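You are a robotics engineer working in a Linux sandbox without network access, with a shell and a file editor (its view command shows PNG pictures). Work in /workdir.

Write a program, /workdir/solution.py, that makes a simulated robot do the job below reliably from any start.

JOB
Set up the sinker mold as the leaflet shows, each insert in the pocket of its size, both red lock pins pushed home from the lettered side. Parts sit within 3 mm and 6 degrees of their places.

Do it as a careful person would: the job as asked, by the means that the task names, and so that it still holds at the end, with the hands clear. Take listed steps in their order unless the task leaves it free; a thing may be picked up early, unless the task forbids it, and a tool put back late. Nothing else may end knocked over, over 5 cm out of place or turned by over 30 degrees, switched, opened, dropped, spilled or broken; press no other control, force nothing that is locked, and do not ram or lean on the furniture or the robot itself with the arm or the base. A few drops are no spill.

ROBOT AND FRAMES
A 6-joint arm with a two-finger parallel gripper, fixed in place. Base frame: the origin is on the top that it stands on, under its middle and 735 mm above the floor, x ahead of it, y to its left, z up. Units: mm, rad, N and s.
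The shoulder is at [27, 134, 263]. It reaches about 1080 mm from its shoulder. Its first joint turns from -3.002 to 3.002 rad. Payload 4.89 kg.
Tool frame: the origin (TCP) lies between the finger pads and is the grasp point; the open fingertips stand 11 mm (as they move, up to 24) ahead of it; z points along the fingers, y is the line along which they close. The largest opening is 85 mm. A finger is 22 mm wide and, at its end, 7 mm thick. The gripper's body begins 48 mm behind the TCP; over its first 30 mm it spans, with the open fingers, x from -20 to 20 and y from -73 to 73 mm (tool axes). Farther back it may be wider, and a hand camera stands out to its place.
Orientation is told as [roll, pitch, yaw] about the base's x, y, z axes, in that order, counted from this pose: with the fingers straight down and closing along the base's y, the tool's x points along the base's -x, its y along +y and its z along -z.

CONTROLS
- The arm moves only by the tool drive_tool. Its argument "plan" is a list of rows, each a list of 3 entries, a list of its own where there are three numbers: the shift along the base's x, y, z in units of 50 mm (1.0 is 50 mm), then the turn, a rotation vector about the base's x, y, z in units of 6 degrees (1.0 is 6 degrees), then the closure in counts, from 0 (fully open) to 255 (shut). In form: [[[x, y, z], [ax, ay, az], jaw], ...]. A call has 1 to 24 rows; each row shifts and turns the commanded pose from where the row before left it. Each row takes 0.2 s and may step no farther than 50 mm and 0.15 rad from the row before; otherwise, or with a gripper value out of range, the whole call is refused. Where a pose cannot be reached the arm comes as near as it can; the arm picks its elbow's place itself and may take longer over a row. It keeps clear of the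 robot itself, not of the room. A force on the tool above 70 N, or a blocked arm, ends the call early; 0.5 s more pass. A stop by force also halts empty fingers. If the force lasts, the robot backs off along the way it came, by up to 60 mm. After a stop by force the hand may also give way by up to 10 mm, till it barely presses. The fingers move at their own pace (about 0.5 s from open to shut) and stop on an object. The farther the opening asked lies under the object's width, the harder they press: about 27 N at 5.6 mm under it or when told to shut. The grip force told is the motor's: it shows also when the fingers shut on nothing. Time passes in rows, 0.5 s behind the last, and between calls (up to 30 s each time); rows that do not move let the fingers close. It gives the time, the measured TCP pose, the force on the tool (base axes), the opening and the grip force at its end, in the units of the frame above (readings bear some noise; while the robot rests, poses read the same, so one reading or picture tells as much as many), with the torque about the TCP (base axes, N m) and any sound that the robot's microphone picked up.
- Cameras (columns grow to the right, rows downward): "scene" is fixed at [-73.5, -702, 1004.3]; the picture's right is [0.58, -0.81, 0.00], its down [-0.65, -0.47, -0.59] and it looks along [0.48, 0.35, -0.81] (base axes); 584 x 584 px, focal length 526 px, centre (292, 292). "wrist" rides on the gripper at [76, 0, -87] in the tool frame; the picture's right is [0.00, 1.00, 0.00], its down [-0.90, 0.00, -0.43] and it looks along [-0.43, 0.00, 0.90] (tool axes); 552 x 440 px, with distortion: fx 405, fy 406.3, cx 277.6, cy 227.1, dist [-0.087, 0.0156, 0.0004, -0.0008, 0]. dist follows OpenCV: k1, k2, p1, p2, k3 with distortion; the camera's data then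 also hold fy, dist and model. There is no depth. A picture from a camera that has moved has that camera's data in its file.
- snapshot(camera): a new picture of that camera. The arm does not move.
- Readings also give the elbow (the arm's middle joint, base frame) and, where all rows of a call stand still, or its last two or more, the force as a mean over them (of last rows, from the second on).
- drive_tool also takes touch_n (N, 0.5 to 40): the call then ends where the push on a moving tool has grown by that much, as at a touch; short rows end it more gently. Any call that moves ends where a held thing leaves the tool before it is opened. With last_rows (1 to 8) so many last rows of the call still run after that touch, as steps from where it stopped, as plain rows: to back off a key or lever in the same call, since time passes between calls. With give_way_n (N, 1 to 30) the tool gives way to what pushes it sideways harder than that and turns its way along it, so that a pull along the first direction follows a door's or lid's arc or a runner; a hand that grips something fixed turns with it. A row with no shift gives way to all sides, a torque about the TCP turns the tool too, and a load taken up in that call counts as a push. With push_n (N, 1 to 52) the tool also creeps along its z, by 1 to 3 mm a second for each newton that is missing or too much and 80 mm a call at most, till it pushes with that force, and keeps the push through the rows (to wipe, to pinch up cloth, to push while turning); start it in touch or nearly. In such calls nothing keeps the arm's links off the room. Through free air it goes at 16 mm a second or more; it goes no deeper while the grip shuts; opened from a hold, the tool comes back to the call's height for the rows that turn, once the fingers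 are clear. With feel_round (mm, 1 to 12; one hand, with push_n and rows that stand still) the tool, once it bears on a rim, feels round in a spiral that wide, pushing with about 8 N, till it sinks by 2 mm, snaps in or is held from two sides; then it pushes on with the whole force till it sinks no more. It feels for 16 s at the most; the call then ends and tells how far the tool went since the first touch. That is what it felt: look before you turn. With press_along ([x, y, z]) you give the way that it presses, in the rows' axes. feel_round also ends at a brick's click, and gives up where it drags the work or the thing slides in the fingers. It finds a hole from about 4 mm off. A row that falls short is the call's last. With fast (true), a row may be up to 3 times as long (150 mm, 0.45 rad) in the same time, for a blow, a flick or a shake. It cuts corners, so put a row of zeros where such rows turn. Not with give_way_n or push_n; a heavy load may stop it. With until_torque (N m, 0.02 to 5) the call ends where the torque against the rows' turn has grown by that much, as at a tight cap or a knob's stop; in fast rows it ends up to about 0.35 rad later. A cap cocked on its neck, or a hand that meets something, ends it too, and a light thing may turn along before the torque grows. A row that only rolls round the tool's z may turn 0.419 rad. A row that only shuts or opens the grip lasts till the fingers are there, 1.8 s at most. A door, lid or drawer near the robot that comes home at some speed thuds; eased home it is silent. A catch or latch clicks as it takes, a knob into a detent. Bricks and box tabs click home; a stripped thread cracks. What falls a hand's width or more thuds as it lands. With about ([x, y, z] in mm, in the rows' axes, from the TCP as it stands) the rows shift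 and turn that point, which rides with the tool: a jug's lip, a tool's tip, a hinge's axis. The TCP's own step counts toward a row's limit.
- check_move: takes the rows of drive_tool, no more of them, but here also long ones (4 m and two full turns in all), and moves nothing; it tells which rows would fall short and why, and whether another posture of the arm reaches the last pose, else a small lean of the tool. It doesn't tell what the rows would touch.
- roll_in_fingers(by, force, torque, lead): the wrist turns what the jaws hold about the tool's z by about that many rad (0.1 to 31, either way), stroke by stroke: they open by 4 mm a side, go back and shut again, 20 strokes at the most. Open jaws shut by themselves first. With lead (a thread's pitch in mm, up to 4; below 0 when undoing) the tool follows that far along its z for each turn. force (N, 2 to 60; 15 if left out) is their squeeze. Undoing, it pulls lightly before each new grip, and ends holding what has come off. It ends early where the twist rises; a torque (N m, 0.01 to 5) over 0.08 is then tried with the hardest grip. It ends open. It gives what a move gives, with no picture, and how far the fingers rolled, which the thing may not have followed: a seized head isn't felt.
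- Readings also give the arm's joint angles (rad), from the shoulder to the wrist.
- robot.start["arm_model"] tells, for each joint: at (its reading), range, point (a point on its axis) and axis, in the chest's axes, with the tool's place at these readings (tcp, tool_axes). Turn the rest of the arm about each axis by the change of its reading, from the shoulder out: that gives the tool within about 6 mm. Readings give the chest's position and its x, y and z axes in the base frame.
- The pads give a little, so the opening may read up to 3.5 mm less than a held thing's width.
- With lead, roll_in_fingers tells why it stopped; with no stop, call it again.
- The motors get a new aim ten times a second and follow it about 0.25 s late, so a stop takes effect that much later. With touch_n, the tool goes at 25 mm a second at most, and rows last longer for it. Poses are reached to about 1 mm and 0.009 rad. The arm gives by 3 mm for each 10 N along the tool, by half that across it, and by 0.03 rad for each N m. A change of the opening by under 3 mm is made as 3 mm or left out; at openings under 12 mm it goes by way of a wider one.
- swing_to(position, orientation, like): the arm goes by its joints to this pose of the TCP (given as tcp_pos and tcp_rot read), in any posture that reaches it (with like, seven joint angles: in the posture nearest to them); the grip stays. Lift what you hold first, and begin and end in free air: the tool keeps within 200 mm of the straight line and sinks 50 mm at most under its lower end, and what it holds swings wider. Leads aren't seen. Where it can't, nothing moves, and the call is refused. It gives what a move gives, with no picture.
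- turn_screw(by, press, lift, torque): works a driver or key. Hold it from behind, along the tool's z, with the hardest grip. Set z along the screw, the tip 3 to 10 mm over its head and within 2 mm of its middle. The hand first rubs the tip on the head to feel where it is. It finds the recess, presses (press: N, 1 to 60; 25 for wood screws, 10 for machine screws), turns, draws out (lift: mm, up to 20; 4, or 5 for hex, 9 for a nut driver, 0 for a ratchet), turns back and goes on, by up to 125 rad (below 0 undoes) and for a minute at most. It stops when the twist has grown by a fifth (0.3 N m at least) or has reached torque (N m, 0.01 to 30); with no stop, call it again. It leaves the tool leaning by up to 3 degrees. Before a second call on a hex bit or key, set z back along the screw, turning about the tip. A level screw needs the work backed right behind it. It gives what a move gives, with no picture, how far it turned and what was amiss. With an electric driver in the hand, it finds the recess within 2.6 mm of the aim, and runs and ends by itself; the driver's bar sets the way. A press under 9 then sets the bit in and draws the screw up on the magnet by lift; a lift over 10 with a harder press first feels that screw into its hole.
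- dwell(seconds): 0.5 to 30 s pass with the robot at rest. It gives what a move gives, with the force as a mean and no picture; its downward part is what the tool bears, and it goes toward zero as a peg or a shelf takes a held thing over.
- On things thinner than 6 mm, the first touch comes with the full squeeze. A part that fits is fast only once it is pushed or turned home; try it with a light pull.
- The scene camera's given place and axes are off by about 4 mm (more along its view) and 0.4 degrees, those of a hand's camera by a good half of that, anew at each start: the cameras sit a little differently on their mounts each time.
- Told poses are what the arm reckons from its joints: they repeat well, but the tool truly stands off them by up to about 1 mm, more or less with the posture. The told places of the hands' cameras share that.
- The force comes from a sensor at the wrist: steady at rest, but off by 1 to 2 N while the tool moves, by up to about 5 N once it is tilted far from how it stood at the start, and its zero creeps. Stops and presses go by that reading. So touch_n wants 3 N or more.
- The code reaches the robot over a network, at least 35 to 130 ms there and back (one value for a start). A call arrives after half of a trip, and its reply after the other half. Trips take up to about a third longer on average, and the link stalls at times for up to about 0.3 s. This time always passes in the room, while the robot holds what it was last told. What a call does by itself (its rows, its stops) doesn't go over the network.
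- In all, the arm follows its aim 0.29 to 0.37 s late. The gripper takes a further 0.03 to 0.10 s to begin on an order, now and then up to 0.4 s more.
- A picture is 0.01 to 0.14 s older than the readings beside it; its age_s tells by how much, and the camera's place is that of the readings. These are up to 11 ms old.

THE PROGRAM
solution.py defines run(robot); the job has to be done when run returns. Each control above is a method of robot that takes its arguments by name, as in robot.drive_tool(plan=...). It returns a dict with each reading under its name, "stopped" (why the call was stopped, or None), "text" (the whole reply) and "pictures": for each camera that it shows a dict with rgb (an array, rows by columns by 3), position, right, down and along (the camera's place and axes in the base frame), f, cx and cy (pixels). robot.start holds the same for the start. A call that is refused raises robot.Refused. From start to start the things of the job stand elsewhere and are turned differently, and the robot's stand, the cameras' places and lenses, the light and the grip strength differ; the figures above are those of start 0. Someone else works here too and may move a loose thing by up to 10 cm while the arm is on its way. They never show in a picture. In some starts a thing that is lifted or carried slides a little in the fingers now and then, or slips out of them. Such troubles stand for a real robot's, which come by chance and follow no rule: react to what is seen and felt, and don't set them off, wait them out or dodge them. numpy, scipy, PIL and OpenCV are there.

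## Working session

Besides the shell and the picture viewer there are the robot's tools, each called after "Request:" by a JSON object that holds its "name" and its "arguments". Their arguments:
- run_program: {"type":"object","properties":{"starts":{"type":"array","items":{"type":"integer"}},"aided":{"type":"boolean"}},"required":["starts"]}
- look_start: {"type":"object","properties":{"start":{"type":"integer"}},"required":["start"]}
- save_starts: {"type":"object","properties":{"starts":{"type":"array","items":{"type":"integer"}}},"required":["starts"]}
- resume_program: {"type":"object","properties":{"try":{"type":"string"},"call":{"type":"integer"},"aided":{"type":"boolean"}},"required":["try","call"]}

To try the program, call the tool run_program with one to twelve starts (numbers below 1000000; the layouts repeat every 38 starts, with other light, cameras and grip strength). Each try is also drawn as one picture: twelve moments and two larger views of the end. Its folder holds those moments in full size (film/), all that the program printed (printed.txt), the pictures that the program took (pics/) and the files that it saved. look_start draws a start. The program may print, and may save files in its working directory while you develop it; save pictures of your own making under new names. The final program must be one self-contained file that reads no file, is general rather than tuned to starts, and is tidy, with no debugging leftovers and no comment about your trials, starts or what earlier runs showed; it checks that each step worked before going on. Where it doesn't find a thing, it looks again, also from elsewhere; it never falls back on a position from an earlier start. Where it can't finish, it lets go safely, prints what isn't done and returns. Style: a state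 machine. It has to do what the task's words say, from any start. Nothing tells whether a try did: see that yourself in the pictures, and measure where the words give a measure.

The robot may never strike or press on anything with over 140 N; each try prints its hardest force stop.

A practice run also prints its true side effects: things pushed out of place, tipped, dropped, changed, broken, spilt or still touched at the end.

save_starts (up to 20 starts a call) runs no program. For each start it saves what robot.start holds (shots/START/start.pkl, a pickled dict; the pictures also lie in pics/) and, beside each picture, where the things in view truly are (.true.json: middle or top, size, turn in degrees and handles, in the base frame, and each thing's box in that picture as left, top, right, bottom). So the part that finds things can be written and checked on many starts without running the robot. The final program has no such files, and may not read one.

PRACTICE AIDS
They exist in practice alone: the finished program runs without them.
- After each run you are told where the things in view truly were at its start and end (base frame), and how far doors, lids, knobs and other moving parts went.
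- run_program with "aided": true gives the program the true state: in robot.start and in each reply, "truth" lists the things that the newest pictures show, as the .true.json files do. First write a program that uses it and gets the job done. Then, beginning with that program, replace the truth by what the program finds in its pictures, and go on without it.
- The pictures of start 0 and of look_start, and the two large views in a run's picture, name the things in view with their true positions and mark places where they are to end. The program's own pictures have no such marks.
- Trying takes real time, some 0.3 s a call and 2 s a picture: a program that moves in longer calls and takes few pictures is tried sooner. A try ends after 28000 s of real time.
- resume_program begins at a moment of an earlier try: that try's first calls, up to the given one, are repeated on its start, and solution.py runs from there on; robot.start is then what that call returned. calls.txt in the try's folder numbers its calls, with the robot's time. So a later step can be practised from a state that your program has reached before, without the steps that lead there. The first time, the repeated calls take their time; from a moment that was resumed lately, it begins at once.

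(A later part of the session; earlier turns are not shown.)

```bash
cd /workdir; cat src/40_view.py
```

```text
# ---------------------------------------------------------------- pictures and edge fitting

def ramp(value, zero, one):
    return np.clip((value - zero) / (one - zero), 0, 1)


def spaced(loop, spacing, start=0.0):
    """Points at even steps round a closed loop."""
    loop = np.vstack([loop, loop[:1]])
    along = np.r_[0, np.cumsum(np.linalg.norm(np.diff(loop, axis=0), axis=1))]
    steps = np.arange(spacing / 2, max(along[-1], spacing), spacing) + start
    return np.transpose([np.interp(steps, along, column) for column in loop.T])


def colour_masks(rgb):
    """For each colour of the job: how well each pixel matches it, from 0 to 1."""
    red, green, blue = np.log(rgb + 6).transpose(2, 0, 1)
    warm, yellow, light = red - green, green - blue, rgb[..., 1]
    hue = np.degrees(np.arctan2(yellow, warm))
    grey = ramp(np.hypot(warm, yellow), 0.3, 0.16)
    return {"brass": ramp(yellow - 1.1 * warm, 0.33, 0.55) * ramp(warm, 0.04, 0.11),
            "copper": ramp(hue, 55, 43) * ramp(hue, 15, 28) * ramp(warm, 0.12, 0.25),
            "red": ramp(hue, 28, 18) * ramp(warm, 0.3, 0.5),
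            "green": ramp(warm, 0.1, 0.02) * ramp(yellow, 0.1, 0.22),
            "slate": grey * ramp(light, 160, 110),
            "steel": grey * ramp(light, 70, 110),
            "paper": grey * ramp(light, 90, 170)}


class View:
    """A picture with its camera. error holds the camera's shift (mm), turn and zoom (hundredths)."""

    def __init__(self, picture, error, hand=()):
        self.rgb = cv2.GaussianBlur(np.asarray(picture["rgb"], np.float32), (0, 0), 0.7)
        self.told = Pose(picture["position"], np.c_[picture["right"], picture["down"], picture["along"]])
        self.focal = vec(picture["f"], picture.get("fy", picture["f"]))
        self.centre = vec(picture["cx"], picture["cy"])
        self.dist = np.array(picture.get("dist", np.zeros(5)), float)
        self.error, self.hand, self.masks = error, list(hand), colour_masks(self.rgb)
        self.free = np.ones(self.rgb.shape[:2], np.float32)
        for shape in self.hand:
            cv2.fillConvexPoly(self.free, cv2.convexHull(self.project(corners(shape)).astype(np.int32)), 0)

    @property
    def camera(self):
        return self.told @ Pose(self.error[:3], turn(self.error[3:6] / 100))

    def edge_maps(self):
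        """For eight directions: how clear an edge with that normal lies at or next to each pixel."""
        across, down = (cv2.Sobel(self.rgb, cv2.CV_32F, dx, 1 - dx, scale=0.19) for dx in (1, 0))
        maps = [np.linalg.norm(across * math.cos(a) + down * math.sin(a), axis=2) for a in np.arange(8) * math.pi / 8]
        light = 25 + self.rgb.max(axis=2)
        return np.array([cv2.GaussianBlur(ramp((maps[i] - maps[i - 4]) / light, 0.015, 0.1), (0, 0), 1.0)
                         for i in range(8)])

    def project(self, points):
        q = self.camera.local(points)
        depth = np.maximum(q[:, 2], 1.0)
        x, y = np.clip(q[:, 0] / depth, -1.5, 1.5), np.clip(q[:, 1] / depth, -1.5, 1.5)
        k1, k2, p1, p2, k3 = self.dist
        rr = x * x + y * y
        grow = 1 + rr * (k1 + rr * (k2 + rr * k3))
        bent = np.c_[x * grow + 2 * p1 * x * y + p2 * (rr + 2 * x * x), y * grow + p1 * (rr + 2 * y * y) + 2 * p2 * x * y]
        return bent * self.focal * (1 + self.error[6] / 100) + self.centre

    def on_level(self, pixel, z):
        """The point at height z that a pixel shows."""
        plain = (np.asarray(pixel, float) - self.centre) / self.focal / (1 + self.error[6] / 100)
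        camera = self.camera
        ray = camera.R @ np.r_[cv2.undistortPoints(plain[None, None], np.eye(3), self.dist).ravel(), 1]
        return camera.p + ray * (z - camera.p[2]) / min(ray[2], -1e-3)

    def sees(self, points, shapes=(), border=4):
        pixels = self.project(points)
        seen = ((pixels > border) & (pixels < vec(*self.rgb.shape[1::-1]) - 1 - border)).all(axis=1)
        shapes = list(shapes) + self.hand
        if shapes and seen.any():
            seen[seen] = ~Solids(shapes).hide(points[seen], self.camera.p)
        return seen

    def sample(self, pixels, picture=None):
        pixels = pixels.astype(np.float32)
        return cv2.remap(self.rgb if picture is None else picture, pixels[..., 0], pixels[..., 1], cv2.INTER_LINEAR)

    def outline(self, thing, others):
        """Points on the thing's visible edges, and the edges' normals in the picture."""
        loops = [thing.pose(cloud) for cloud in thing.kind.clouds]
        loops = [cloud[cv2.convexHull(self.project(cloud).astype(np.float32), returnPoints=False).ravel()]
                 for cloud in loops]
        if angle(thing.pose.z, self.camera.p - thing.pose(Z * thing.kind.length)) < 80:
            loops += [thing.pose(loop) for loop in thing.kind.loops]
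        spacing = max(1.2, np.ptp(thing.kind.points) / 80)
        points, ahead = (np.vstack([spaced(loop, spacing, start) for loop in loops]) for start in (0, 0.2))
        seen = self.sees(points, list(others) + thing.shapes)
        way = self.project(ahead[seen]) - self.project(points[seen])
        return points[seen], way[:, ::-1] * (1, -1) / (np.linalg.norm(way, axis=1, keepdims=True) + 1e-9)

    def edges(self, pixels, normals, reach):
        """Along each normal: the offset of the clearest edge within reach, and how clear it is (0 to 1)."""
        steps = np.arange(-round(reach) - 1.5, round(reach) + 1.6, 0.5)
        line, aside = pixels[:, None] + normals[:, None] * steps[:, None], normals[:, None, ::-1] * (0.75, -0.75)
        left, right = self.sample(line + aside), self.sample(line - aside)
        colours = (left + right) / 2
        change = np.linalg.norm(colours[:, 3:] - colours[:, :-3], axis=2)
        askew = np.linalg.norm(left - right, axis=2)[:, 2:-3]
        light = 25 + 0.5 * (colours[:, 4:-1] + colours[:, 1:-4]).max(axis=2)
        steps = steps[1:-4] + 0.75
        before, here, after = change[:, :-2], change[:, 1:-1], change[:, 2:]
        merit = np.where((here >= before) & (here >= after), (here - 1.5 * askew) / light, 0) / (1 + (steps / reach) ** 2)
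        rows, best = np.arange(len(pixels)), merit.argmax(axis=1)
        before, here, after = before[rows, best], here[rows, best], after[rows, best]
        between = np.clip(0.25 * (before - after) / np.minimum(before - 2 * here + after, -1e-6), -0.5, 0.5)
        return steps[best] + between, ramp(merit[rows, best], 0.005, 0.05)


def support(thing, views, others=()):
    """The share of the thing's visible edges that the pictures bear out, and the number of points tested."""
    marks = [np.zeros(0)]
    for view in views:
        points, normals = view.outline(thing, others)
        if len(points):
            offset, clear = view.edges(view.project(points), normals, 2)
            weighted = normals.T * clear / (1 + offset ** 2)
            shift = np.linalg.solve(weighted @ normals + 4 * np.eye(2), weighted @ offset)
            marks.append(clear * np.exp(-(offset - normals @ shift) ** 2 / 1.5))
    marks = np.concatenate(marks)
    return marks.sum() / max(len(marks), 20), len(marks)


def fit(thing, views, slack, others=(), axes=np.eye(3), reaches=(8, 5, 3, 2, 2), calibrate=False):
    """The thing moved till its edges lie on those of the pictures.

    slack tells how far it may well be off, along (mm) and about (degrees) the given axes.
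    With calibrate, the error of the views' camera is fitted too.
    """
    slack = np.r_[slack[:3], np.radians(slack[3:]), [2, 2, 4, 0.5, 0.5, 0.5, 0.1] if calibrate else []]
    total = np.r_[np.zeros(6), views[0].error if calibrate else []]
    for reach in reaches:
        slopes, offsets, weights = [np.zeros((0, len(slack)))], [[]], [[]]
        for view in views:
            points, normals = view.outline(thing, others)
            if not len(points):
                continue
            pixels = view.project(points)
            offset, clear = view.edges(pixels, normals, reach)
            slope = np.transpose([((view.project(points + 0.1 * axis) - pixels) * normals).sum(axis=1) / 0.1
                                  for axis in axes.T])
            columns = [slope, np.cross((points - thing.middle) @ axes, slope)]
            for i in range(7 * calibrate):
                view.error[i] += 0.05
                columns.append(((view.project(points) - pixels) * normals).sum(axis=1, keepdims=True) / 0.05)
                view.error[i] -= 0.05
            slopes.append(np.hstack(columns))
            offsets.append(offset)
            weights.append(clear)
        slopes, offsets, weights = np.vstack(slopes), np.concatenate(offsets), np.concatenate(weights)
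        step = np.zeros(len(slack))
        for scale in (reach, reach / 2, reach / 4, reach / 4):
            weighted = slopes.T * (0.5 * weights / (1 + ((offsets - slopes @ step) / scale) ** 2))
            step = np.linalg.solve(weighted @ slopes + np.diag(slack ** -2.0), weighted @ offsets - total / slack ** 2)
        total += step
        R = turn(axes @ step[3:6]) @ thing.pose.R
        thing = Thing(thing.kind, Pose(thing.middle + axes @ step[:3] - R @ thing.kind.middle, R))
        if calibrate:
            views[0].error += step[6:]
    return thing
```

```bash
cd /workdir; cat src/50_find.py
```

```text
# ---------------------------------------------------------------- finding things

def border(half_x, half_y, z):
    return np.vstack([patch((-half_x, half_x), (-half_y, half_y), z, (9, 2)),
                      patch((-half_x, half_x), (-half_y / 2, half_y / 2), z, (2, 3))])


def slab_pattern(kind, margin):
    """Where a flat thing's colour should show, and where it should not: (points, colour, weight)."""
    x, y, z = kind.shapes[0][1]
    return [(border(x - margin, y - margin, 2 * z), kind.colour, 1), (border(x + margin, y + margin, 2 * z), kind.colour, -1)]


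FACE = SHEET @ Pose((0, 0, 148), turn(X * math.pi / 2))
LEAFLET_PATTERN = [(FACE(border(204, 142, 0)), "paper", 1), (FACE(border(218, 156, 0)), "paper", -1)]
BOARD_PATTERN = slab_pattern(BOARD, 12) + [(patch((-230, 130), (-110, 120), BOARD_TOP), "green", 1),
                                           (patch((-80, 80), (-55, -15), 42), "slate", 0.3),
                                           (patch((-80, 60), (75, 95), 34), "steel", 0.3),
                                           (patch((-150, 150), (220, 290), 110), "paper", 0.5)]


def scan(views, pattern, around, span):
    """The level pose within span (x, y, degrees) of around where the pattern matches best, and how well."""
    def match(guesses):
        total = np.zeros(len(guesses))
        c, s = np.cos(np.radians(guesses[:, 2:])), np.sin(np.radians(guesses[:, 2:]))
        for points, colour, weight in pattern:
            x, y, z = points.T
            moved = around(np.dstack([guesses[:, :1] + c * x - s * y, guesses[:, 1:2] + s * x + c * y, z + 0 * c]))
            shown, count = 0, 0
            for view in views:
                pixels = view.project(moved.reshape(-1, 3)).reshape(len(guesses), -1, 2)
                free = view.sample(pixels, view.free)
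                shown, count = shown + free * view.sample(pixels, view.masks[colour]), count + free
            total += weight * np.where(count > 0.5, shown / np.maximum(count, 0.5), 0.35).mean(axis=1)
        return total

    dice = np.random.default_rng(0)
    guesses = dice.uniform(-1, 1, (5000, 3)) * span
    for spread in (0.12, 0.08, 0.05, 0.03, 0.015, 0.008):
        best = guesses[np.argsort(-match(guesses))[:40]]
        guesses = np.vstack([best, np.repeat(best, 20, axis=0) + dice.normal(0, spread, (800, 3)) * span])
    scores = match(guesses)
    x, y, yaw = guesses[scores.argmax()]
    return around @ Pose.level((x, y, 0), yaw), scores.max()


def head_of(kind):
    """The middle of a turned part's coloured piece, and half of that piece's length."""
    frame, half, _ = kind.shapes[-1]
    return frame.p, half[2]


def colour_contrast(thing, view, shifts=np.zeros((1, 2))):
    """How much more of a turned part's colour shows just inside its head's outline than just outside."""
    hull = cv2.convexHull(view.project(thing.pose(thing.kind.clouds[-1])).astype(np.float32))[:, 0]
    rim = spaced(hull, cv2.arcLength(hull, True) / 32)
    middle, shares = rim.mean(axis=0), []
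    for scale in (0.8, 1.2):
        pixels = middle + scale * (rim - middle) + shifts[:, None]
        free = view.sample(pixels, view.free)
        shares.append((view.sample(pixels, view.masks[thing.kind.colour]) * free).sum(axis=1) / (free.sum(axis=1) + 1))
    return shares[0] - shares[1]


def spots(view, kind, known):
    """Pixels where the kind's colour gathers, outside the known parts, the strongest first."""
    size = kind.width * view.focal[0] / max(view.camera.p[2] - 25, 100)
    mask = view.masks[kind.colour] * view.free
    for thing in known:
        cv2.fillConvexPoly(mask, cv2.convexHull(view.project(thing.pose(thing.kind.points)).astype(np.int32)), 0)
    mask = cv2.GaussianBlur(mask, (0, 0), size / 3)
    rows, columns = np.nonzero((mask == ndimage.maximum_filter(mask, int(size))) & (mask > 0.22))
    return np.c_[columns, rows][np.argsort(-mask[rows, columns])]


def resting_guesses(view, pixel, kinds, ground):
    """The best matching ways in which a part of these kinds may stand or lie at a pixel."""
    shifts = vec(*itertools.product(range(-7, 8), repeat=2)) * view.focal[0] * 1.6 / view.camera.p[2]
    levels = {ground.height(view.on_level(pixel, z) + shift) for z in (20, 45) for shift in ring(6, 0)[::9]}
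    guesses = []
    for kind, level in itertools.product(kinds, levels):
        middle, half = head_of(kind)
        ways = [(-Z, half)] + [(heading(a), kind.width / 2) for a in range(0, 360, 15)]
        if kind not in PINS:
            ways.append((Z, middle[2]))
        if level > 40 and kind.sink:
            ways.append((Z, middle[2] - kind.sink))
        for axis, height in ways:
            def part_at(spot):
                return Thing(kind, Pose.along(view.on_level(spot, level + height) - axis * middle[2], axis))

            thing = part_at(pixel)
            points, normals = view.outline(thing, ())
            if len(points) < 25:
                continue
            pixels = np.round(view.project(points) + shifts[:, None]).astype(int)
            pixels = np.clip(pixels, 0, np.array(view.rgb.shape[1::-1]) - 1)
            bins = np.round(np.arctan2(normals[:, 1], normals[:, 0]) * 8 / math.pi).astype(int) % 8
            scores = view.edge_maps[bins, pixels[..., 1], pixels[..., 0]].mean(axis=1)
            scores += 0.5 * colour_contrast(thing, view, shifts)
            guesses.append((scores.max(), part_at(pixel + shifts[scores.argmax()])))
    guesses.sort(key=lambda guess: -guess[0])
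    return [thing for kind, standing in itertools.product(kinds, (True, False))
            for thing in [thing for score, thing in guesses if thing.kind is kind and score > 0.7 * guesses[0][0]
                          and standing == (abs(thing.pose.z[2]) > 0.5)][:4]]


RESTING, LEANING = (6, 6, 0.4, 0.7, 0.7, 15), (6, 6, 5, 15, 15, 15)


class Sighting:
    """A turned part as the pictures show it: score (0 to 1) tells how surely, evidence ranks rival readings."""

    def __init__(self, thing, views, others, doubt=0.0):
        share, count = support(thing, views, others)
        contrast = max(colour_contrast(thing, view)[0] for view in views)
        self.thing, self.views = thing, views
        self.score = share * ramp(count, 10, 50) * ramp(contrast, 0.0, 0.25) - doubt
        self.evidence = (self.score + 0.4 * contrast - 0.55) * math.sqrt(count)


def identify(guesses, views, others):
    """The best of the guesses once fitted. A part counts as leaning only where that fits far better."""
    resting = [Sighting(fit(thing, views, RESTING, others, reaches=(5, 3, 2)), views, others) for thing in guesses]
    resting.sort(key=lambda sighting: -sighting.evidence)
    leaning = [Sighting(fit(sighting.thing, views, LEANING, others, reaches=(6, 6, 4, 3, 2)), views, others, 0.1)
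               for sighting in resting[:5] if len(views) > 1]
    return max(resting + leaning, key=lambda sighting: sighting.evidence, default=None)


def search(views, kinds, fixed, known):
    """Sightings of all turned parts of these kinds that the views show beside the known ones, the best first."""
    others = shapes_of(fixed + known)
    ground = Solids(shapes_of(thing for thing in fixed if thing.kind is not LEAFLET))
    found = []
    for view in views:
        for pixel in spots(view, kinds[0], known + [seen.thing for seen in found if seen.score > 0.7])[:8]:
            near = [other for other in views if other is view or other.sees(view.on_level(pixel, 25)[None])[0]]
            seen = identify(resting_guesses(view, pixel, kinds, ground), near, others)
            if seen and seen.score > 0.4:
                found.append(seen)
    kept = []
    for seen in sorted(found, key=lambda sighting: -sighting.evidence):
        head = seen.thing.pose(head_of(seen.thing.kind)[0])[None]
        if all(Solids(other.shapes).distance(head)[0] > 4 for other in known + [entry.thing for entry in kept]):
            kept.append(seen)
    return kept
```

```bash
cd /workdir; cat src/60_arm.py src/70_plan.py
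```

```text
# ---------------------------------------------------------------- the arm

class Dropped(Exception):
    """What the hand held is gone."""


class Blocked(Exception):
    """The arm did not get where it was sent."""


class Kinematics:
    """Joint angles for a pose of the tool, in the posture with the elbow up."""

    def __init__(self, start):
        model, chest = start["arm_model"], vec(*start["chest position"])
        point, axis = np.array(model["point"]) + chest, np.array(model["axis"])
        in_plane = point - np.outer(point @ axis[1], axis[1])
        self.origin, self.offset = point[0], (point[5] - point[0]) @ axis[1]
        self.upper, self.fore = np.linalg.norm(in_plane[3] - in_plane[1]), np.linalg.norm(in_plane[4] - in_plane[3])
        self.wrist = abs((point[6] - point[5]) @ axis[5])
        self.hand = np.linalg.norm(np.cross(model["tcp"] + chest - point[5], axis[5]))
        self.low, self.high = np.array(model["range"])[[0, 1, 3, 4, 5, 6]].T + [[0.05], [-0.05]]
        self.low[2], self.low[4], self.high[4] = 0.3, 0.45, math.pi - 0.45

    def solve(self, tool):
        """The six angles, and the wrist and forearm as balls."""
        centre = tool.p - self.hand * tool.z
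        x, y, _ = centre - self.origin
        first = math.atan2(y, x) - math.asin(min(1.0, self.offset / math.hypot(x, y)))
        out, side = heading(math.degrees(first)), heading(math.degrees(first) + 90)
        back = unit(np.cross(side, tool.z))
        knuckle = centre + self.wrist * back
        far, high = (knuckle - self.origin) @ out, (knuckle - self.origin)[2]
        elbow = math.acos(np.clip((far ** 2 + high ** 2 - self.upper ** 2 - self.fore ** 2) / (2 * self.upper * self.fore), -1, 1))
        shoulder = math.atan2(far, high) - math.atan2(self.fore * math.sin(elbow), self.upper + self.fore * math.cos(elbow))
        angles = vec(first, shoulder, elbow, shoulder + elbow - math.atan2(back[2], -back @ out),
                     math.radians(angle(tool.z, side)), math.atan2(np.cross(back, tool.x) @ tool.z, back @ tool.x))
        end, forearm = knuckle - 127 * side, out * math.sin(shoulder + elbow) + Z * math.cos(shoulder + elbow)
        balls = [centre, knuckle, knuckle - 64 * side, end, end - 80 * forearm, end - 160 * forearm]
        return angles, np.c_[balls, [58, 58, 46, 58, 46, 46]]

    def reaches(self, angles):
        return bool(np.all((angles > self.low) & (angles < self.high)))

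    def split(self, tool):
        """Position, tilt and yaw; the yaw is unwrapped so that it moves on with the last joint."""
        tilt = swing(-Z, tool.z)
        yaw = math.radians(Pose(R=turn(-tilt) @ tool.R @ DOWN).yaw)
        angles = self.solve(tool)[0]
        return np.r_[tool.p, tilt, yaw + math.tau * round((angles[0] - angles[5] - yaw) / math.tau)]

    def between(self, start, goal, step):
        """Poses from start (left out) to goal, at most step mm and one row's turn apart."""
        a, b = self.split(start), self.split(goal)
        count = math.ceil(max(np.linalg.norm((b - a)[:3]) / step, (np.linalg.norm((b - a)[3:6]) + abs(b - a)[6]) / 0.145, 0.1))
        return [Pose(v[:3], turn(v[3:6]) @ turn(Z * v[6]) @ DOWN) for v in np.linspace(a, b, count + 1)[1:]]


class Arm:
    """Sends rows to the robot and keeps track of the commanded pose (aim) and the measured one (tool)."""

    def __init__(self, robot):
        self.robot, self.joints = robot, Kinematics(robot.start)
        self.read(robot.start)
        self.aim, self.jaw, self.held = self.tool, 0, None

    def read(self, reply):
        self.tool = Pose(reply["tcp_pos"], Rotation.from_euler("xyz", reply["tcp_rot"]).as_matrix() @ DOWN)
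        self.gap, self.force = reply["finger_gap"], vec(*reply.get("mean force", reply["ft_force"]))
        self.reply = reply  # DEV

    def follow(self, poses, **options):
        """Runs one row for each pose. False if a touch, a force or the arm's reach ended it early."""
        for first in range(0, len(poses), 24):
            rows, aims = [], [self.aim]
            for pose in poses[first:first + 24]:
                step = np.r_[np.round(pose.p - aims[-1].p, 1), np.round(rotvec_of(pose.R @ aims[-1].R.T), 3)]
                aims.append(aims[-1].nudged(step))
                rows.append([list(step[:3] / 50), list(step[3:] / math.radians(6)), self.jaw])
            reply = self.robot.drive_tool(plan=rows, **options)
            self.read(reply)
            off = np.r_[self.tool.p - aims[-1].p, rotvec_of(self.tool.R @ aims[-1].R.T)]
            arrived = not reply["stopped"] and np.linalg.norm(off[:3]) < 5 and np.linalg.norm(off[3:]) < 0.05
            if not arrived and "touch_n" not in options: dev("not arrived", off, reply["text"][:300])  # DEV
            if arrived:
                self.aim = aims[-1].nudged(0.25 * off)
            elif reply["stopped"] and len(aims) > 1 and "touch_n" in options:
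                way = unit(aims[-1].p - aims[0].p)
                self.aim = aims[-1] + way * (off[:3] @ way)
            else:
                self.aim = self.tool
            if self.held and self.gap < self.held - 5:
                dev("dropped", self.gap, reply["stopped"])  # DEV
                self.held = None
                raise Dropped
            if not arrived:
                return False
        return True

    def line(self, goal, step=48.0, **options):
        return self.follow(self.joints.between(self.aim, goal, step), **options)

    def through(self, legs):
        """Moves freely through (pose, step) legs and comes to rest."""
        poses = [self.aim]
        for goal, step in legs:
            if np.linalg.norm(goal.p - poses[-1].p) > 0.3 or np.linalg.norm(rotvec_of(goal.R @ poses[-1].R.T)) > 0.003:
                poses += self.joints.between(poses[-1], goal, step) + [goal]
        if not self.follow(poses[1:]):
            raise Blocked

    def rest(self, rows=3):
        self.follow([self.aim] * rows)

    def set_opening(self, gap):
        """Takes effect with the next rows."""
        self.jaw, self.held = int(np.clip(round((85.2 - gap) * 3), 0, 255)), None

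    def open(self, gap):
        self.set_opening(gap)
        self.rest(1)

    def close_on(self, width):
        """Shuts the fingers; True if they then hold something of that width."""
        self.open(0)
        if -2.6 < self.gap - width < 1.5:
            self.held = width
        return bool(self.held)


# ---------------------------------------------------------------- planning grips, places and routes

class Grip:
    """A way to take a part. pitch is the angle between the fingers and the part's axis, 0 from its head end."""

    def __init__(self, thing, tool, pitch, cost):
        self.tool, self.pitch, self.cost, self.opening = tool, pitch, cost, None
        held = tool.inverse() @ thing.pose
        self.hold = Pose(held.p, basis(held.z, Y))


def plate_grips(thing):
    pose, tip = thing.pose, finger_tip(PLATE.width)
    for sign, (depth, cost) in itertools.product((1, -1), ((-5, 0), (2, 6))):
        yield Grip(thing, Pose(pose(Z * (depth + tip)), basis(-pose.z, sign * pose.y)), 0, cost)


def turned_grips(thing, board_yaw):
    kind, axis, tip = thing.kind, thing.pose.z, finger_tip(thing.kind.width)
    head, half = head_of(kind)
    if 40 < thing.tilt < 140:
        sides, pitches = [Z], (30, 45, 60, 90, 135)
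    else:
        sides, pitches = [heading(board_yaw + a) for a in range(0, 360, 15)], (0, 30, 45, 110, 135)
    for side, pitch, sign in itertools.product(sides, pitches, (1, -1)):
        side, sin, cos = -basis(axis, side)[:, 1] * -1, math.sin(math.radians(pitch)), math.cos(math.radians(pitch))
        R = basis(-cos * axis - sin * side, sign * np.cross(axis, side))
        lean = angle(R[:, 2], -Z)
        if lean > 63 or (pitch == 0 and sign < 0):
            continue
        if pitch == 0:
            yield Grip(thing, Pose(thing.pose(Z * (kind.grip + tip)), R), 0, 0)
            continue
        # The pad's leading corner goes past the axis by dip, level with the place along.
        corner = R[:, 2] * tip - R[:, 0] * np.sign(R[:, 0] @ side) * 11 * min(abs(90 - pitch) / 40, 1)
        floor = 37 if kind is CORE_PIN else 5
        along = head[2] + 5 * (kind is LOCK_PIN) if pitch >= 90 else max(head[2], floor + 22 * sin)
        for dip in {min(kind.width / 2 - 2, 11), 11}:
            yield Grip(thing, Pose(thing.pose(Z * along) - dip * side - corner, R), pitch, 0.1 * lean + 11 - dip)


class Planner:
    """Judges poses of the tool among a set of obstacles."""

    def __init__(self, arm, shapes):
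        self.arm, self.joints = arm, arm.joints
        self.shapes = shapes + [TABLE] + ROBOT_STAND
        self.solids = Solids(self.shapes)

    def room(self, tool, gap, load=None):
        """The least free room round hand, wrist and load at a pose; very low where the arm cannot reach."""
        angles, wrist = self.joints.solve(tool)
        if not self.joints.reaches(angles):
            return -1e3
        hand = hand_balls(gap)
        balls = [np.c_[tool(hand[:, :3]), hand[:, 3]], wrist]
        if load:
            balls.append(np.c_[(tool @ load.pose)(load.kind.probes), np.zeros(len(load.kind.probes))])
        balls = np.vstack(balls)
        return (self.solids.distance(balls[:, :3]) - balls[:, 3]).min()

    def effort(self, tool, start):
        """A small cost for turning the wrist far and for nearing its singular pose."""
        here, there = self.joints.solve(start)[0], self.joints.solve(tool)[0]
        return abs(there[5] - here[5]) + 3 * (there[4] - math.pi / 2) ** 2

    def descent_cost(self, tool, gap, least=1.0):
        """The cost of coming straight down to a pose, higher in a tight place; None if it cannot be done."""
        if self.room(tool, gap) < least:
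            return None
        room = min(self.room(tool + Z * height, gap) for height in (7, 18, 35, 60))
        return None if room < least + 0.5 else 2 * max(8 - room, 0)

    def usable(self, grips, width):
        """The grips that the hand can take, the best first, each with its opening."""
        kept = []
        for grip in grips:
            for extra, cost in ((16, 0), (8, 6)):
                tight = self.descent_cost(grip.tool, width + extra)
                if tight is not None and self.room(grip.tool, width) > 1:
                    grip.opening = width + extra
                    grip.cost += cost + tight + self.effort(grip.tool, self.arm.aim)
                    kept.append(grip)
                    break
        return sorted(kept, key=lambda grip: grip.cost)

    def route(self, goal, gap, load, hub):
        """Up, across and down to the goal, no higher than need be; by way of the hub if straight across fails."""
        start = self.arm.aim
        near = np.linalg.norm((goal.p - start.p)[:2]) < 12 and np.linalg.norm(rotvec_of(goal.R @ start.R.T)) < 0.2
        if near:
            return [start, Pose(np.r_[goal.p[:2], max(start.p[2], goal.p[2])], goal.R)]
        solids, self.solids = self.solids, Solids(self.shapes + [(TABLE[0] + Z * 46, *TABLE[1:])])
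        try:
            for by_hub, height in itertools.product((False, True), np.arange(max(start.p[2], goal.p[2]), 620, 15)):
                stops = [start] + [hub] * by_hub + [goal]
                stops = [Pose(np.r_[stop.p[:2], height], stop.R) for stop in stops]
                poses = (pose for a, b in zip(stops, stops[1:]) for pose in [a] + self.joints.between(a, b, 14))
                if all(self.room(pose, gap, load) > 9 for pose in poses):
                    return stops
        finally:
            self.solids = solids
        raise Blocked

    def viewpoint(self, point, height, yaws, back=0.0):
        """A pose from which the camera sees a point, the TCP height above it and back short of it."""
        options = []
        for (rank, yaw), lean, more in itertools.product(enumerate(yaws), (0, 18, -18, 36), (0, 45, 110)):
            tool = tool_pose(point, yaw, lean)
            tool = tool + tool.x * back - tool.z * (height + more)
            options.append((0.4 * rank + 0.25 * abs(lean) + 0.08 * more, tool))
        for _, tool in sorted(options, key=lambda option: option[0]):
            if self.room(tool, 85) > 14 and not self.solids.hide((point + Z * 8)[None], tool((76, 0, -87)))[0]:
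                return tool
        return None
```

```bash
cd /workdir; cat dev/lib.py; cat dev/t9.py; cat dev/t11.py; cat dev/t2.py; cat dev/tab.py; cat dev/grid.py dev/zoom.py; ls runs
```

```text
import glob, json, os, sys, time
_src=''.join(open(f).read() for f in sorted(glob.glob('/workdir/src/*.py')))
exec(compile(_src,'solution','exec'),globals())
np.set_printoptions(precision=2,suppress=True,linewidth=170)
CAM=Pose((76,0,-87),np.array([[0,1,0],[-.9026,0,-.4304],[-.4304,0,.9026]]).T)
def loadpic(p):
    j=json.load(open(p[:-4]+'.json')); j['rgb']=cv2.imread(p)[:,:,::-1].copy(); return j
def mkview(p,error,gap=85):
    j=loadpic(p); tool=Pose(j['position'],np.c_[j['right'],j['down'],j['along']])@CAM.inverse()
    v=View(j,error,placed(tool,finger_shapes(gap)) if 'wrist' in p else []); v.path=p; v.tool=tool
    return v
def draw(v,things,others=(),sc=2,crop=None,gamma=0.75,hand=False):
    im=cv2.imread(v.path); im=(255*(im/255.)**gamma).astype(np.uint8); im=cv2.resize(im,None,fx=sc,fy=sc,interpolation=cv2.INTER_CUBIC)
    for t in things:
        P,_=v.outline(t,list(others)+[s for o in things if o is not t for s in o.shapes])
        for u in v.project(P): cv2.circle(im,tuple(np.round((u+.5)*sc-.5).astype(int)),1,(255,0,255) ,-1)
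    if hand:
        for s in v.hand:
            h=cv2.convexHull(v.project(corners(s)).astype(np.float32)); cv2.polylines(im,[np.round(h*sc).astype(np.int32)],True,(0,255,255),1)
    if crop is not None:
        if isinstance(crop,int):
            c=v.project(things[0].middle[None])[0]; crop=(c[0]-crop,c[1]-crop,c[0]+crop,c[1]+crop)
        x0,y0,x1,y1=[max(0,int(a*sc)) for a in crop]; im=im[y0:y1,x0:x1]
    return im
def sheet(ims,n,out='view/a.png'):
    H=max(i.shape[0] for i in ims); W=max(i.shape[1] for i in ims)
    ims=[cv2.copyMakeBorder(i,0,H-i.shape[0],0,W-i.shape[1],0) for i in ims]
    while len(ims)%n: ims.append(np.zeros_like(ims[0]))
    cv2.imwrite(out,np.vstack([np.hstack(ims[i:i+n]) for i in range(0,len(ims),n)]))
def run010(s):
    L=json.load(open(f'runs/010_start{s}/log.json')); P=sorted(glob.glob(f'runs/010_start{s}/pics/*_wrist.png'))[1:]
    err=np.zeros(7); T={}
    for l,p in zip(L,P):
        l['view']=mkview(p,err)
        for t in l['truth']: T.setdefault(t['name'],[]).append(t)
    return L,T,err
def marks(v,t,others=(),sc=4,half=50):
    c=v.project(t.middle[None])[0]; M=np.array([[sc,0,(half-c[0])*sc],[0,sc,(half-c[1])*sc]])
    im=cv2.imread(v.path); im=(255*(im/255.)**.8).astype(np.uint8); im=cv2.warpAffine(im,M,(2*half*sc,2*half*sc),flags=cv2.INTER_CUBIC)
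    P,n=v.outline(t,others)
    if len(P):
        uv=v.project(P); o,cl=v.edges(uv,n,2)
        for u,oo,k in zip(uv,o,cl): cv2.circle(im,tuple(np.round(M@[*u,1]).astype(int)),1,(0,255,0) if k>.7 and abs(oo)<.7 else (0,0,255) if k<.4 else (255,0,255) if abs(oo)>=.7 else (0,255,255),-1)
    return im
import sys; sys.path.insert(0,'dev')
from lib import *
NAME={'quarter ounce insert':INSERTS[0],'half ounce insert':INSERTS[1],'one ounce insert':INSERTS[2],'two ounce insert':INSERTS[3],'pouring cup':CUP,'core pin':CORE_PIN,'lock pin':LOCK_PIN}
def setup(s):
    L,T,err=run010(s); V=[l['view'] for l in L if l['tag']=='block']
    t=T['mold block'][-1]; b=Thing(BLOCK,Pose.level([t['centre'][0],t['centre'][1],12],t['yaw']))
    b=fit(b,V,(5,5,.3,.1,.1,3),calibrate=True,reaches=(10,8,5,3,2,2,2))
    bd=Thing(BOARD,b.pose@Pose((0,35,-12))); pl=Thing(PLATE,b.pose@Pose((-10,120,10)))
    q,_=scan([l['view'] for l in L[:4]],LEAFLET_PATTERN,bd.pose+bd.pose.y*190,(130,90,25))
    return L,T,[bd,b,pl,Thing(LEAFLET,q)]
def report(found,truth):
    for t,sc in ((f.thing,f.score) for f in found):
        d,tt=min(((np.linalg.norm(t.middle-u['centre']),u) for u in truth if u['name'] in NAME),key=lambda e:e[0])
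        ok=d<4 and NAME[tt['name']] is t.kind and (abs(t.tilt-tt['tilt'])<8 or t.kind is LOCK_PIN)
        print(f"{t.kind.name[:4]} {sc:.2f}" + ("" if ok else " FP" if d>25 else f" BAD(z{t.middle[2]:.0f} t{t.tilt:.0f} vs {tt['name'][:4]} d{d:.0f} t{tt['tilt']})"),end='; ')
if __name__=='__main__':
  for s in (5,6,12,17,19,22,23,26,28,29,33):
    L,T,fixed=setup(s); V=[l['view'] for l in L[:4]]; truth=[t for l in L[:4] for t in l['truth']]
    t0=time.time(); known=[]; print(s,end=': ')
    for kinds in (INSERTS,[LOCK_PIN],[CORE_PIN,CUP]):
        f=search(V,kinds,fixed,known); known+=[e.thing for e in f if e.score>.5]; report(f,truth)
    print(round(time.time()-t0,1))
import sys; sys.path.insert(0,'dev')
from t9 import *
ims=[]
for s in (5,6,12,17,19,22,23,26,28,29,33):
    L,T,fixed=setup(s); others=[x for t in fixed for x in t.shapes]; ground=Solids([x for t in fixed[:3] for x in t.shapes]); prev=None
    for l in L[4:-3]:
        tt=[t for t in l['truth'] if t['name']==l['tag']]
        if not tt: print(s,l['tag'],'not seen'); continue
        tt=tt[0]; k=NAME[l['tag']]; v=l['view']; kinds=INSERTS if k in INSERTS else [CUP,CORE_PIN]
        sp=spots(v,kinds[0],[]); c=v.project(np.array([tt['centre']]))[0]; sp=sp[np.linalg.norm(sp-c,axis=1)<50]
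        if not len(sp): print(s,l['tag'],'NO SPOT'); continue
        V=[v]+([prev['view']] if prev and prev['tag']==l['tag'] else []); prev=l
        t0=time.time(); e=identify(resting_guesses(v,sp[0],kinds,ground),V,others[:-3]); t=e.thing
        if e.score<.7 or t.kind is not k or np.linalg.norm(t.middle-tt['centre'])>2.2 or abs(t.tilt-tt['tilt'])>3: print(s,len(V),l['tag'][:7],tt['tilt'],'' if t.kind is k else 'WRONG '+t.kind.name,round(e.score,2),(t.middle-tt['centre']).round(1),round(t.tilt),(fixed[0].pose.R.T@t.pose.z).round(1) if t.tilt>10 else '',round(time.time()-t0,1))
        if e.score<.68 or t.kind is not k: ims.append(marks(v,t,others[:-3],sc=3,half=60))
sheet(ims[:15],5)
import sys; sys.path.insert(0,'dev')
from lib import *
err=np.zeros(7)
V=[mkview(f'runs/004_start1/pics/{k:03d}_wrist.png',err) for k in (0,3,25,27,34,41,17,19)]
b=fit(Thing(BLOCK,Pose.level([495,-347,12],0)),V,(5,5,.3,.1,.1,3),calibrate=True,reaches=(10,8,5,3,2,2,2))
print(b.pose.p,b.pose.yaw,err,support(b,V))
ims=[]
def hand(k,kind,ztop,R=None):
    v=mkview(f'runs/008_start1/pics/{k:03d}_wrist.png',err,kind.width)
    if R is None: h=Pose((0,0,ztop),DOWN)
    else: h=Pose((54,0,ztop),R)
    t=Thing(kind,v.tool@h); s0=support(t,[v],b.shapes)
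    for sl in ((1.0,.4,1,1,4,4),(3,3,3,4,4,4)):
        f=fit(t,[v],sl,b.shapes,axes=v.tool.R); g=v.tool.inverse()@f.pose
        print(k,kind.name,g.p-h.p,np.degrees(swing(h.z,g.z)),np.round(s0[0],2),np.round(support(f,[v],b.shapes),2),end='  |  ')
    print()
    ims.append(draw(v,[f],b.shapes,sc=2.2,crop=(200,110 if R is not None else 180,360,330 if R is not None else 370)))
for k,kind in zip((15,48,81,114),INSERTS): hand(k,kind,45)
for k in (237,268,298,327): hand(k,CORE_PIN,64)
hand(357,CUP,38); hand(353,CUP,38)
for k in (178,208): hand(k,LOCK_PIN,15,turn(-Y*math.pi/2))
sheet(ims,6)
import pickle, numpy as np, json
for s in range(40):
    d=pickle.load(open(f'shots/{s}/start.pkl','rb'))
    T={}
    for c in ('scene','wrist'):
        for t in json.load(open(f'shots/{s}/pics/000_{c}.true.json'))['things']:
            T[(t['name'],tuple(t['centre']))]=t
    sc=d['pictures']['scene']; w=d['pictures']['wrist']
    print(s,'tcp',np.round(d['tcp_pos']).astype(int).tolist(),np.round(d['tcp_rot'],2).tolist(),'cam',np.round(sc['position']).astype(int).tolist(),int(sc['f']),sc['rgb'].shape[:2],int(w['f']),w['rgb'].shape[:2], 'chest',d['chest position'])
    print('    ',' '.join(f"{k[0].split()[0][:4]}{[int(x) for x in k[1]]}"+(f"y{t['yaw']:.0f}" if 'plate' in k[0] or 'block' in k[0] or 'leaflet' in k[0] else '') for k,t in T.items() if 'core' not in k[0] and 'lock pin' not in k[0] and 'board' not in k[0]).replace(', ',','))
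import cv2, sys, numpy as np
out=sys.argv[1]; n=int(sys.argv[2]); sc=float(sys.argv[3])
ims=[]
for f in sys.argv[4:]:
    im=cv2.resize(cv2.imread(f),None,fx=sc,fy=sc,interpolation=cv2.INTER_CUBIC)
    cv2.putText(im,f.split('/')[-1][:-4][-24:],(5,18),0,0.6,(0,255,255),2); ims.append(im)
H=max(i.shape[0] for i in ims); W=max(i.shape[1] for i in ims)
ims=[cv2.copyMakeBorder(i,0,H-i.shape[0],0,W-i.shape[1],0) for i in ims]
while len(ims)%n: ims.append(np.zeros_like(ims[0]))
cv2.imwrite(out,np.vstack([np.hstack(ims[i:i+n]) for i in range(0,len(ims),n)]))
import sys,cv2,numpy as np
# zoom.py OUT NCOL SCALE file:x0,y0,x1,y1 ...
out=sys.argv[1]; n=int(sys.argv[2]); sc=float(sys.argv[3]); ims=[]
for a in sys.argv[4:]:
    f,b=a.split(':'); x0,y0,x1,y1=map(int,b.split(','))
    im=cv2.imread(f)[y0:y1,x0:x1]; im=(255*(im/255.)**0.7).astype(np.uint8)
    ims.append(cv2.resize(im,None,fx=sc,fy=sc,interpolation=cv2.INTER_CUBIC))
H=max(i.shape[0] for i in ims); W=max(i.shape[1] for i in ims)
ims=[cv2.copyMakeBorder(i,0,H-i.shape[0],0,W-i.shape[1],0) for i in ims]
while len(ims)%n: ims.append(np.zeros_like(ims[0]))
cv2.imwrite(out,np.vstack([np.hstack(ims[i:i+n]) for i in range(0,len(ims),n)]))
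002_start1
004_start1
005_start1
006_start1
007_start1
008_start1
009_start2
010_start12
010_start17
010_start18
010_start19
010_start22
010_start23
010_start26
010_start28
010_start29
010_start33
010_start5
010_start6
```

View /workdir/start0/pics/000_scene.png

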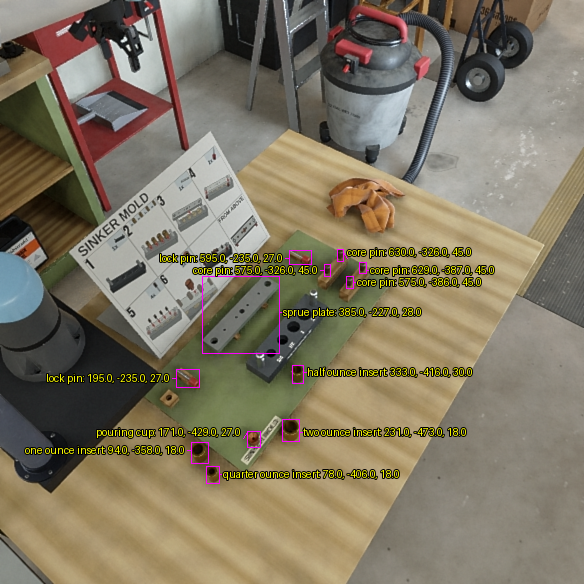

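```bash
cd /workdir; ls runs/008_start1 | head; wc -l runs/008_start1/printed.txt; head -c 3500 runs/008_start1/printed.txt; echo; cat dev/exp_base.py | head -80
```

```text
calls.txt
film
film.png
pics
printed.txt
solution.py
207 runs/008_start1/printed.txt
grip 8.2 [314.4, -327.3, 57.0] [0.002, 0.002, 0.0] gap 20.0 31.9 F [0.0, 0.2, 0.5] [0.0, 0.06, 1.1] [0.0, 0.01, 0.01] 
lift 9.9 [314.6, -327.2, 150.2] [0.002, 0.002, 0.0] gap 20.0 32.6 F [0.1, 0.1, -0.6]  [-0.03, 0.02, -0.02] 
   T quarter ounce insert [435.0, -347.0, 68.0] -86.0 0
    quarter [0 0] -3.0 [ 0.1 -0.5  2.7] [-0.  -0.5  0.3]
    quarter [0 0] -2.0 [ 0.1 -0.5  2.4] [-0.3 -0.3 -0.1]
    quarter [0 0] -1.0 [-0.3  1.4  1. ] [-0.5 -0.1  0. ]
    quarter [0 0] 0.0 [ 0.2 -0.4 -0.3] [-0.4  0.2 -0.2]
    quarter [0 0] 1.0 [ 0.1 -0.1 -1.6] [-0.7  0.  -0.3]
    quarter [0 0] 2.0 [ 0.1 -0.1 -1.9] [-0.2  0.  -0.3]
    quarter [0 0] 3.0 [-0.1 -0.2 -3.4] [-0.2  0.1 -0.7]
    quarter [0 0] 4.0 [-0.1 -0.1 -3.7] [-0.1  0.  -0.6]
    quarter [0 0] 5.0 [-0.3  0.  -5.1] [-0.3  0.1 -0.2]
quarter in 25.2 [435.2, -347.3, 68.8] [0.002, 0.002, 0.0] gap 20.0 32.0 F [0.2, -0.1, 1.2]  [0.01, 0.04, 0.02] stopped in row 9: the force on the tool changed by as much as was asked; the commanded pose now lies on the row's line, as far along as the tool got stopped in row 9: the force on the tool changed by as much as was asked; the commanded pose now lies on the row's line, as far along as the tool got
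open 26.3 [434.2, -346.8, 68.6] [0.002, 0.0, 0.0] gap 28.0 0.0 F [0.5, 0.2, 0.6] [0.39, -0.09, 0.88] [-0.03, 0.08, 0.01] 
   T quarter ounce insert [435.0, -347.0, 42.0] -86.0 0
   T mold block [495.0, -347.0, 50.0] 0.0 0
grip 35.2 [352.9, -469.5, 45.6] [0.002, 0.0, 0.0] gap 23.2 31.9 F [0.1, 0.7, 0.5] [-0.04, 0.5, 0.77] [-0.06, 0.02, 0.0] 
lift 37.3 [352.3, -467.9, 149.8] [0.002, 0.0, 0.0] gap 23.2 32.0 F [0.2, -0.4, -1.0]  [0.05, 0.02, -0.01] 
   T half ounce insert [475.0, -346.0, 67.0] -47.0 0
    half [0 0] -3.0 [-0.7  0.1  2.8] [-0.   0.4 -0.1]
    half [0 0] -2.0 [ 0.2 -0.3  2.1] [0.3 0.5 0.5]
    half [0 0] -1.0 [ 0.2 -0.5  1.2] [0.3 0.5 0.4]
    half [0 0] 0.0 [ 0.   1.  -0.2] [ 0.4  0.3 -0. ]
    half [0 0] 1.0 [ 0.1 -0.1 -1. ] [ 0.2  0.2 -0. ]
    half [0 0] 2.0 [ 0.2 -0.2 -2.5] [ 0.2  0.2 -0.5]
    half [0 0] 3.0 [ 0.2 -0.1 -2.9] [ 0.4  0.4 -0.2]
    half [0 0] 4.0 [-0.6  0.6 -4.1] [ 1.2  0.2 -0. ]
    half [0 0] 5.0 [ 0.1  0.  -4.7] [0.6 0.5 0.3]
half in 52.9 [475.1, -347.4, 69.4] [0.0, 0.0, 0.0] gap 23.2 31.5 F [0.2, -0.5, 1.7]  [0.04, 0.02, 0.02] stopped in row 9: the force on the tool changed by as much as was asked; the commanded pose now lies on the row's line, as far along as the tool got stopped in row 9: the force on the tool changed by as much as was asked; the commanded pose now lies on the row's line, as far along as the tool got
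open 54.0 [475.1, -347.4, 69.4] [0.0, 0.0, 0.0] gap 31.6 0.1 F [-0.3, -0.7, 0.8] [0.22, -0.39, 0.9] [0.09, -0.03, 0.02] 
   T half ounce insert [475.0, -347.0, 42.0] -47.0 0
   T mold block [495.0, -347.0, 50.0] 0.0 0
grip 62.6 [495.4, -433.4, 57.1] [0.0, 0.0, 0.0] gap 27.6 31.8 F [-0.2, 0.3, 0.9] [-0.04, 0.34, 1.07] [-0.01, 0.01, 0.0] 
lift 64.3 [495.7, -433.2, 150.3] [0.0, 0.0, 0.0] gap 27.6 31.8 F [0.0, -0.4, -1.4]  [0.05, 0.01, -0.01] 
   T one ounce insert [515.0, -347.0, 68.0] 142.0 0
    one [0 0] -3.0 [ 0.6 -0.1  3.1] [-0.1  0.  -0.3]
    one [0 0] -2.0 [-0.4  0.6  2.2] [ 0.4 -0.1 -0.5]
    one [0 0] -1.0 [ 0.5 -0.2  0.7] [ 0.1 -0.1 -0.6]
    one [0 0] 0.0 [ 0.  -1.   0.3] [ 0.5 -0.1 -0.2]
    one [0 0] 1.0 [-0.4  0.4 -1.2] [ 0.6 -0.1 -0.9]
    one [0 0] 2.0 [-0.5  0.4 -1.7] [ 0.5  0.  -0.3]
    one [0 0] 3.0 [ 0.2 -0.1 -3.3] [-0.8  0.1 -0.1]
    one [0 0] 4.0 [ 0.2 -0.2 -3.6] [-0.  -0.1 -0.7]
    one [0
import numpy as np
from scipy.spatial.transform import Rotation as Rot
DOWN=np.diag([-1.,1,-1])
def E(yaw,tilt=0): return (Rot.from_euler('z',yaw,degrees=True)*Rot.from_euler('y',-tilt,degrees=True)).as_matrix()@DOWN
class Arm:
    def __init__(s,robot):
        s.robot=robot; s.read(robot.start); s.cp,s.cR=s.p,s.R; s.jaw=0 if s.r['grasp_force']<5 else 255
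    def read(s,r):
        s.r=r; s.p=np.array(r['tcp_pos']); s.R=Rot.from_euler('xyz',r['tcp_rot']).as_matrix()@DOWN
    def show(s,tag=''):
        r=s.r; print(tag,r['clock'],r['tcp_pos'],r['tcp_rot'],'gap',r['finger_gap'],r['grasp_force'],'F',r['ft_force'],r.get('mean force',''),r['wrist_torque'],r['stopped'] or '', *[f'{k}: {v}' for k,v in r.items() if k not in ('stopped','text','clock','tcp_pos','tcp_rot','ft_force','mean force','wrist_torque','finger_gap','grasp_force','joint angles','elbow',"joints allow a turn about the tool's z of",'chest position','chest axes','pictures','truth','arm_model')])
    def go(s,p,R=None,step=45,tag=None,**k):
        R=s.cR if R is None else R; p=np.array(p,float)
        d=p-s.cp; rv=Rot.from_matrix(R@s.cR.T).as_rotvec()
        n=int(max(np.linalg.norm(d)/step,np.linalg.norm(rv)/0.14,0))+1
        rows=[[list(d/n/50),list(rv/n/np.radians(6)),s.jaw]]*n
        for i in range(0,n,24):
            s.read(s.robot.drive_tool(plan=rows[i:i+24],**k))
            if s.r['stopped']: break
        s.cp,s.cR=p,R
        if s.r['stopped']: s.cp=s.p
        if tag or s.r['stopped']: s.show(tag)
    def by(s,d,**k): s.go(s.cp+d,**k)
    def still(s,n=2,tag=None,**k):
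        s.read(s.robot.drive_tool(plan=[[[0,0,0],[0,0,0],s.jaw]]*n,**k))
        if k: s.cp=s.p
        if tag: s.show(tag)
    def grip(s,gap,tag=None):
        s.jaw=int(np.clip(round((85.2-gap)*3),0,255)); s.still(1,tag)
    def snap(s,*names,cam='wrist'):
        r=s.robot.snapshot(camera=cam)
        for t in r.get('truth',[]):
            if any(n in t['name'] for n in names): print('   T',t['name'],t['centre'],t['yaw'],t['tilt'])
```

```bash
cd /workdir; ls runs/008_start1/pics/*wrist.png | wc -l; ls runs/008_start1/pics/ | grep wrist.png | tr '\n' ' '; python dev/grid.py view/a.png 3 0.9 runs/008_start1/pics/{048,178,237,357}_wrist.png $(ls runs/008_start1/pics/14*_wrist.png | head -2)
```

```text
50
000_wrist.png 006_wrist.png 010_wrist.png 015_wrist.png 033_wrist.png 038_wrist.png 043_wrist.png 048_wrist.png 066_wrist.png 071_wrist.png 076_wrist.png 081_wrist.png 098_wrist.png 104_wrist.png 108_wrist.png 114_wrist.png 131_wrist.png 137_wrist.png 141_wrist.png 146_wrist.png 163_wrist.png 169_wrist.png 173_wrist.png 178_wrist.png 193_wrist.png 199_wrist.png 203_wrist.png 208_wrist.png 223_wrist.png 229_wrist.png 233_wrist.png 237_wrist.png 254_wrist.png 259_wrist.png 263_wrist.png 268_wrist.png 284_wrist.png 289_wrist.png 293_wrist.png 298_wrist.png 314_wrist.png 319_wrist.png 323_wrist.png 327_wrist.png 344_wrist.png 349_wrist.png 353_wrist.png 357_wrist.png 373_wrist.png 376_wrist.png 
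```

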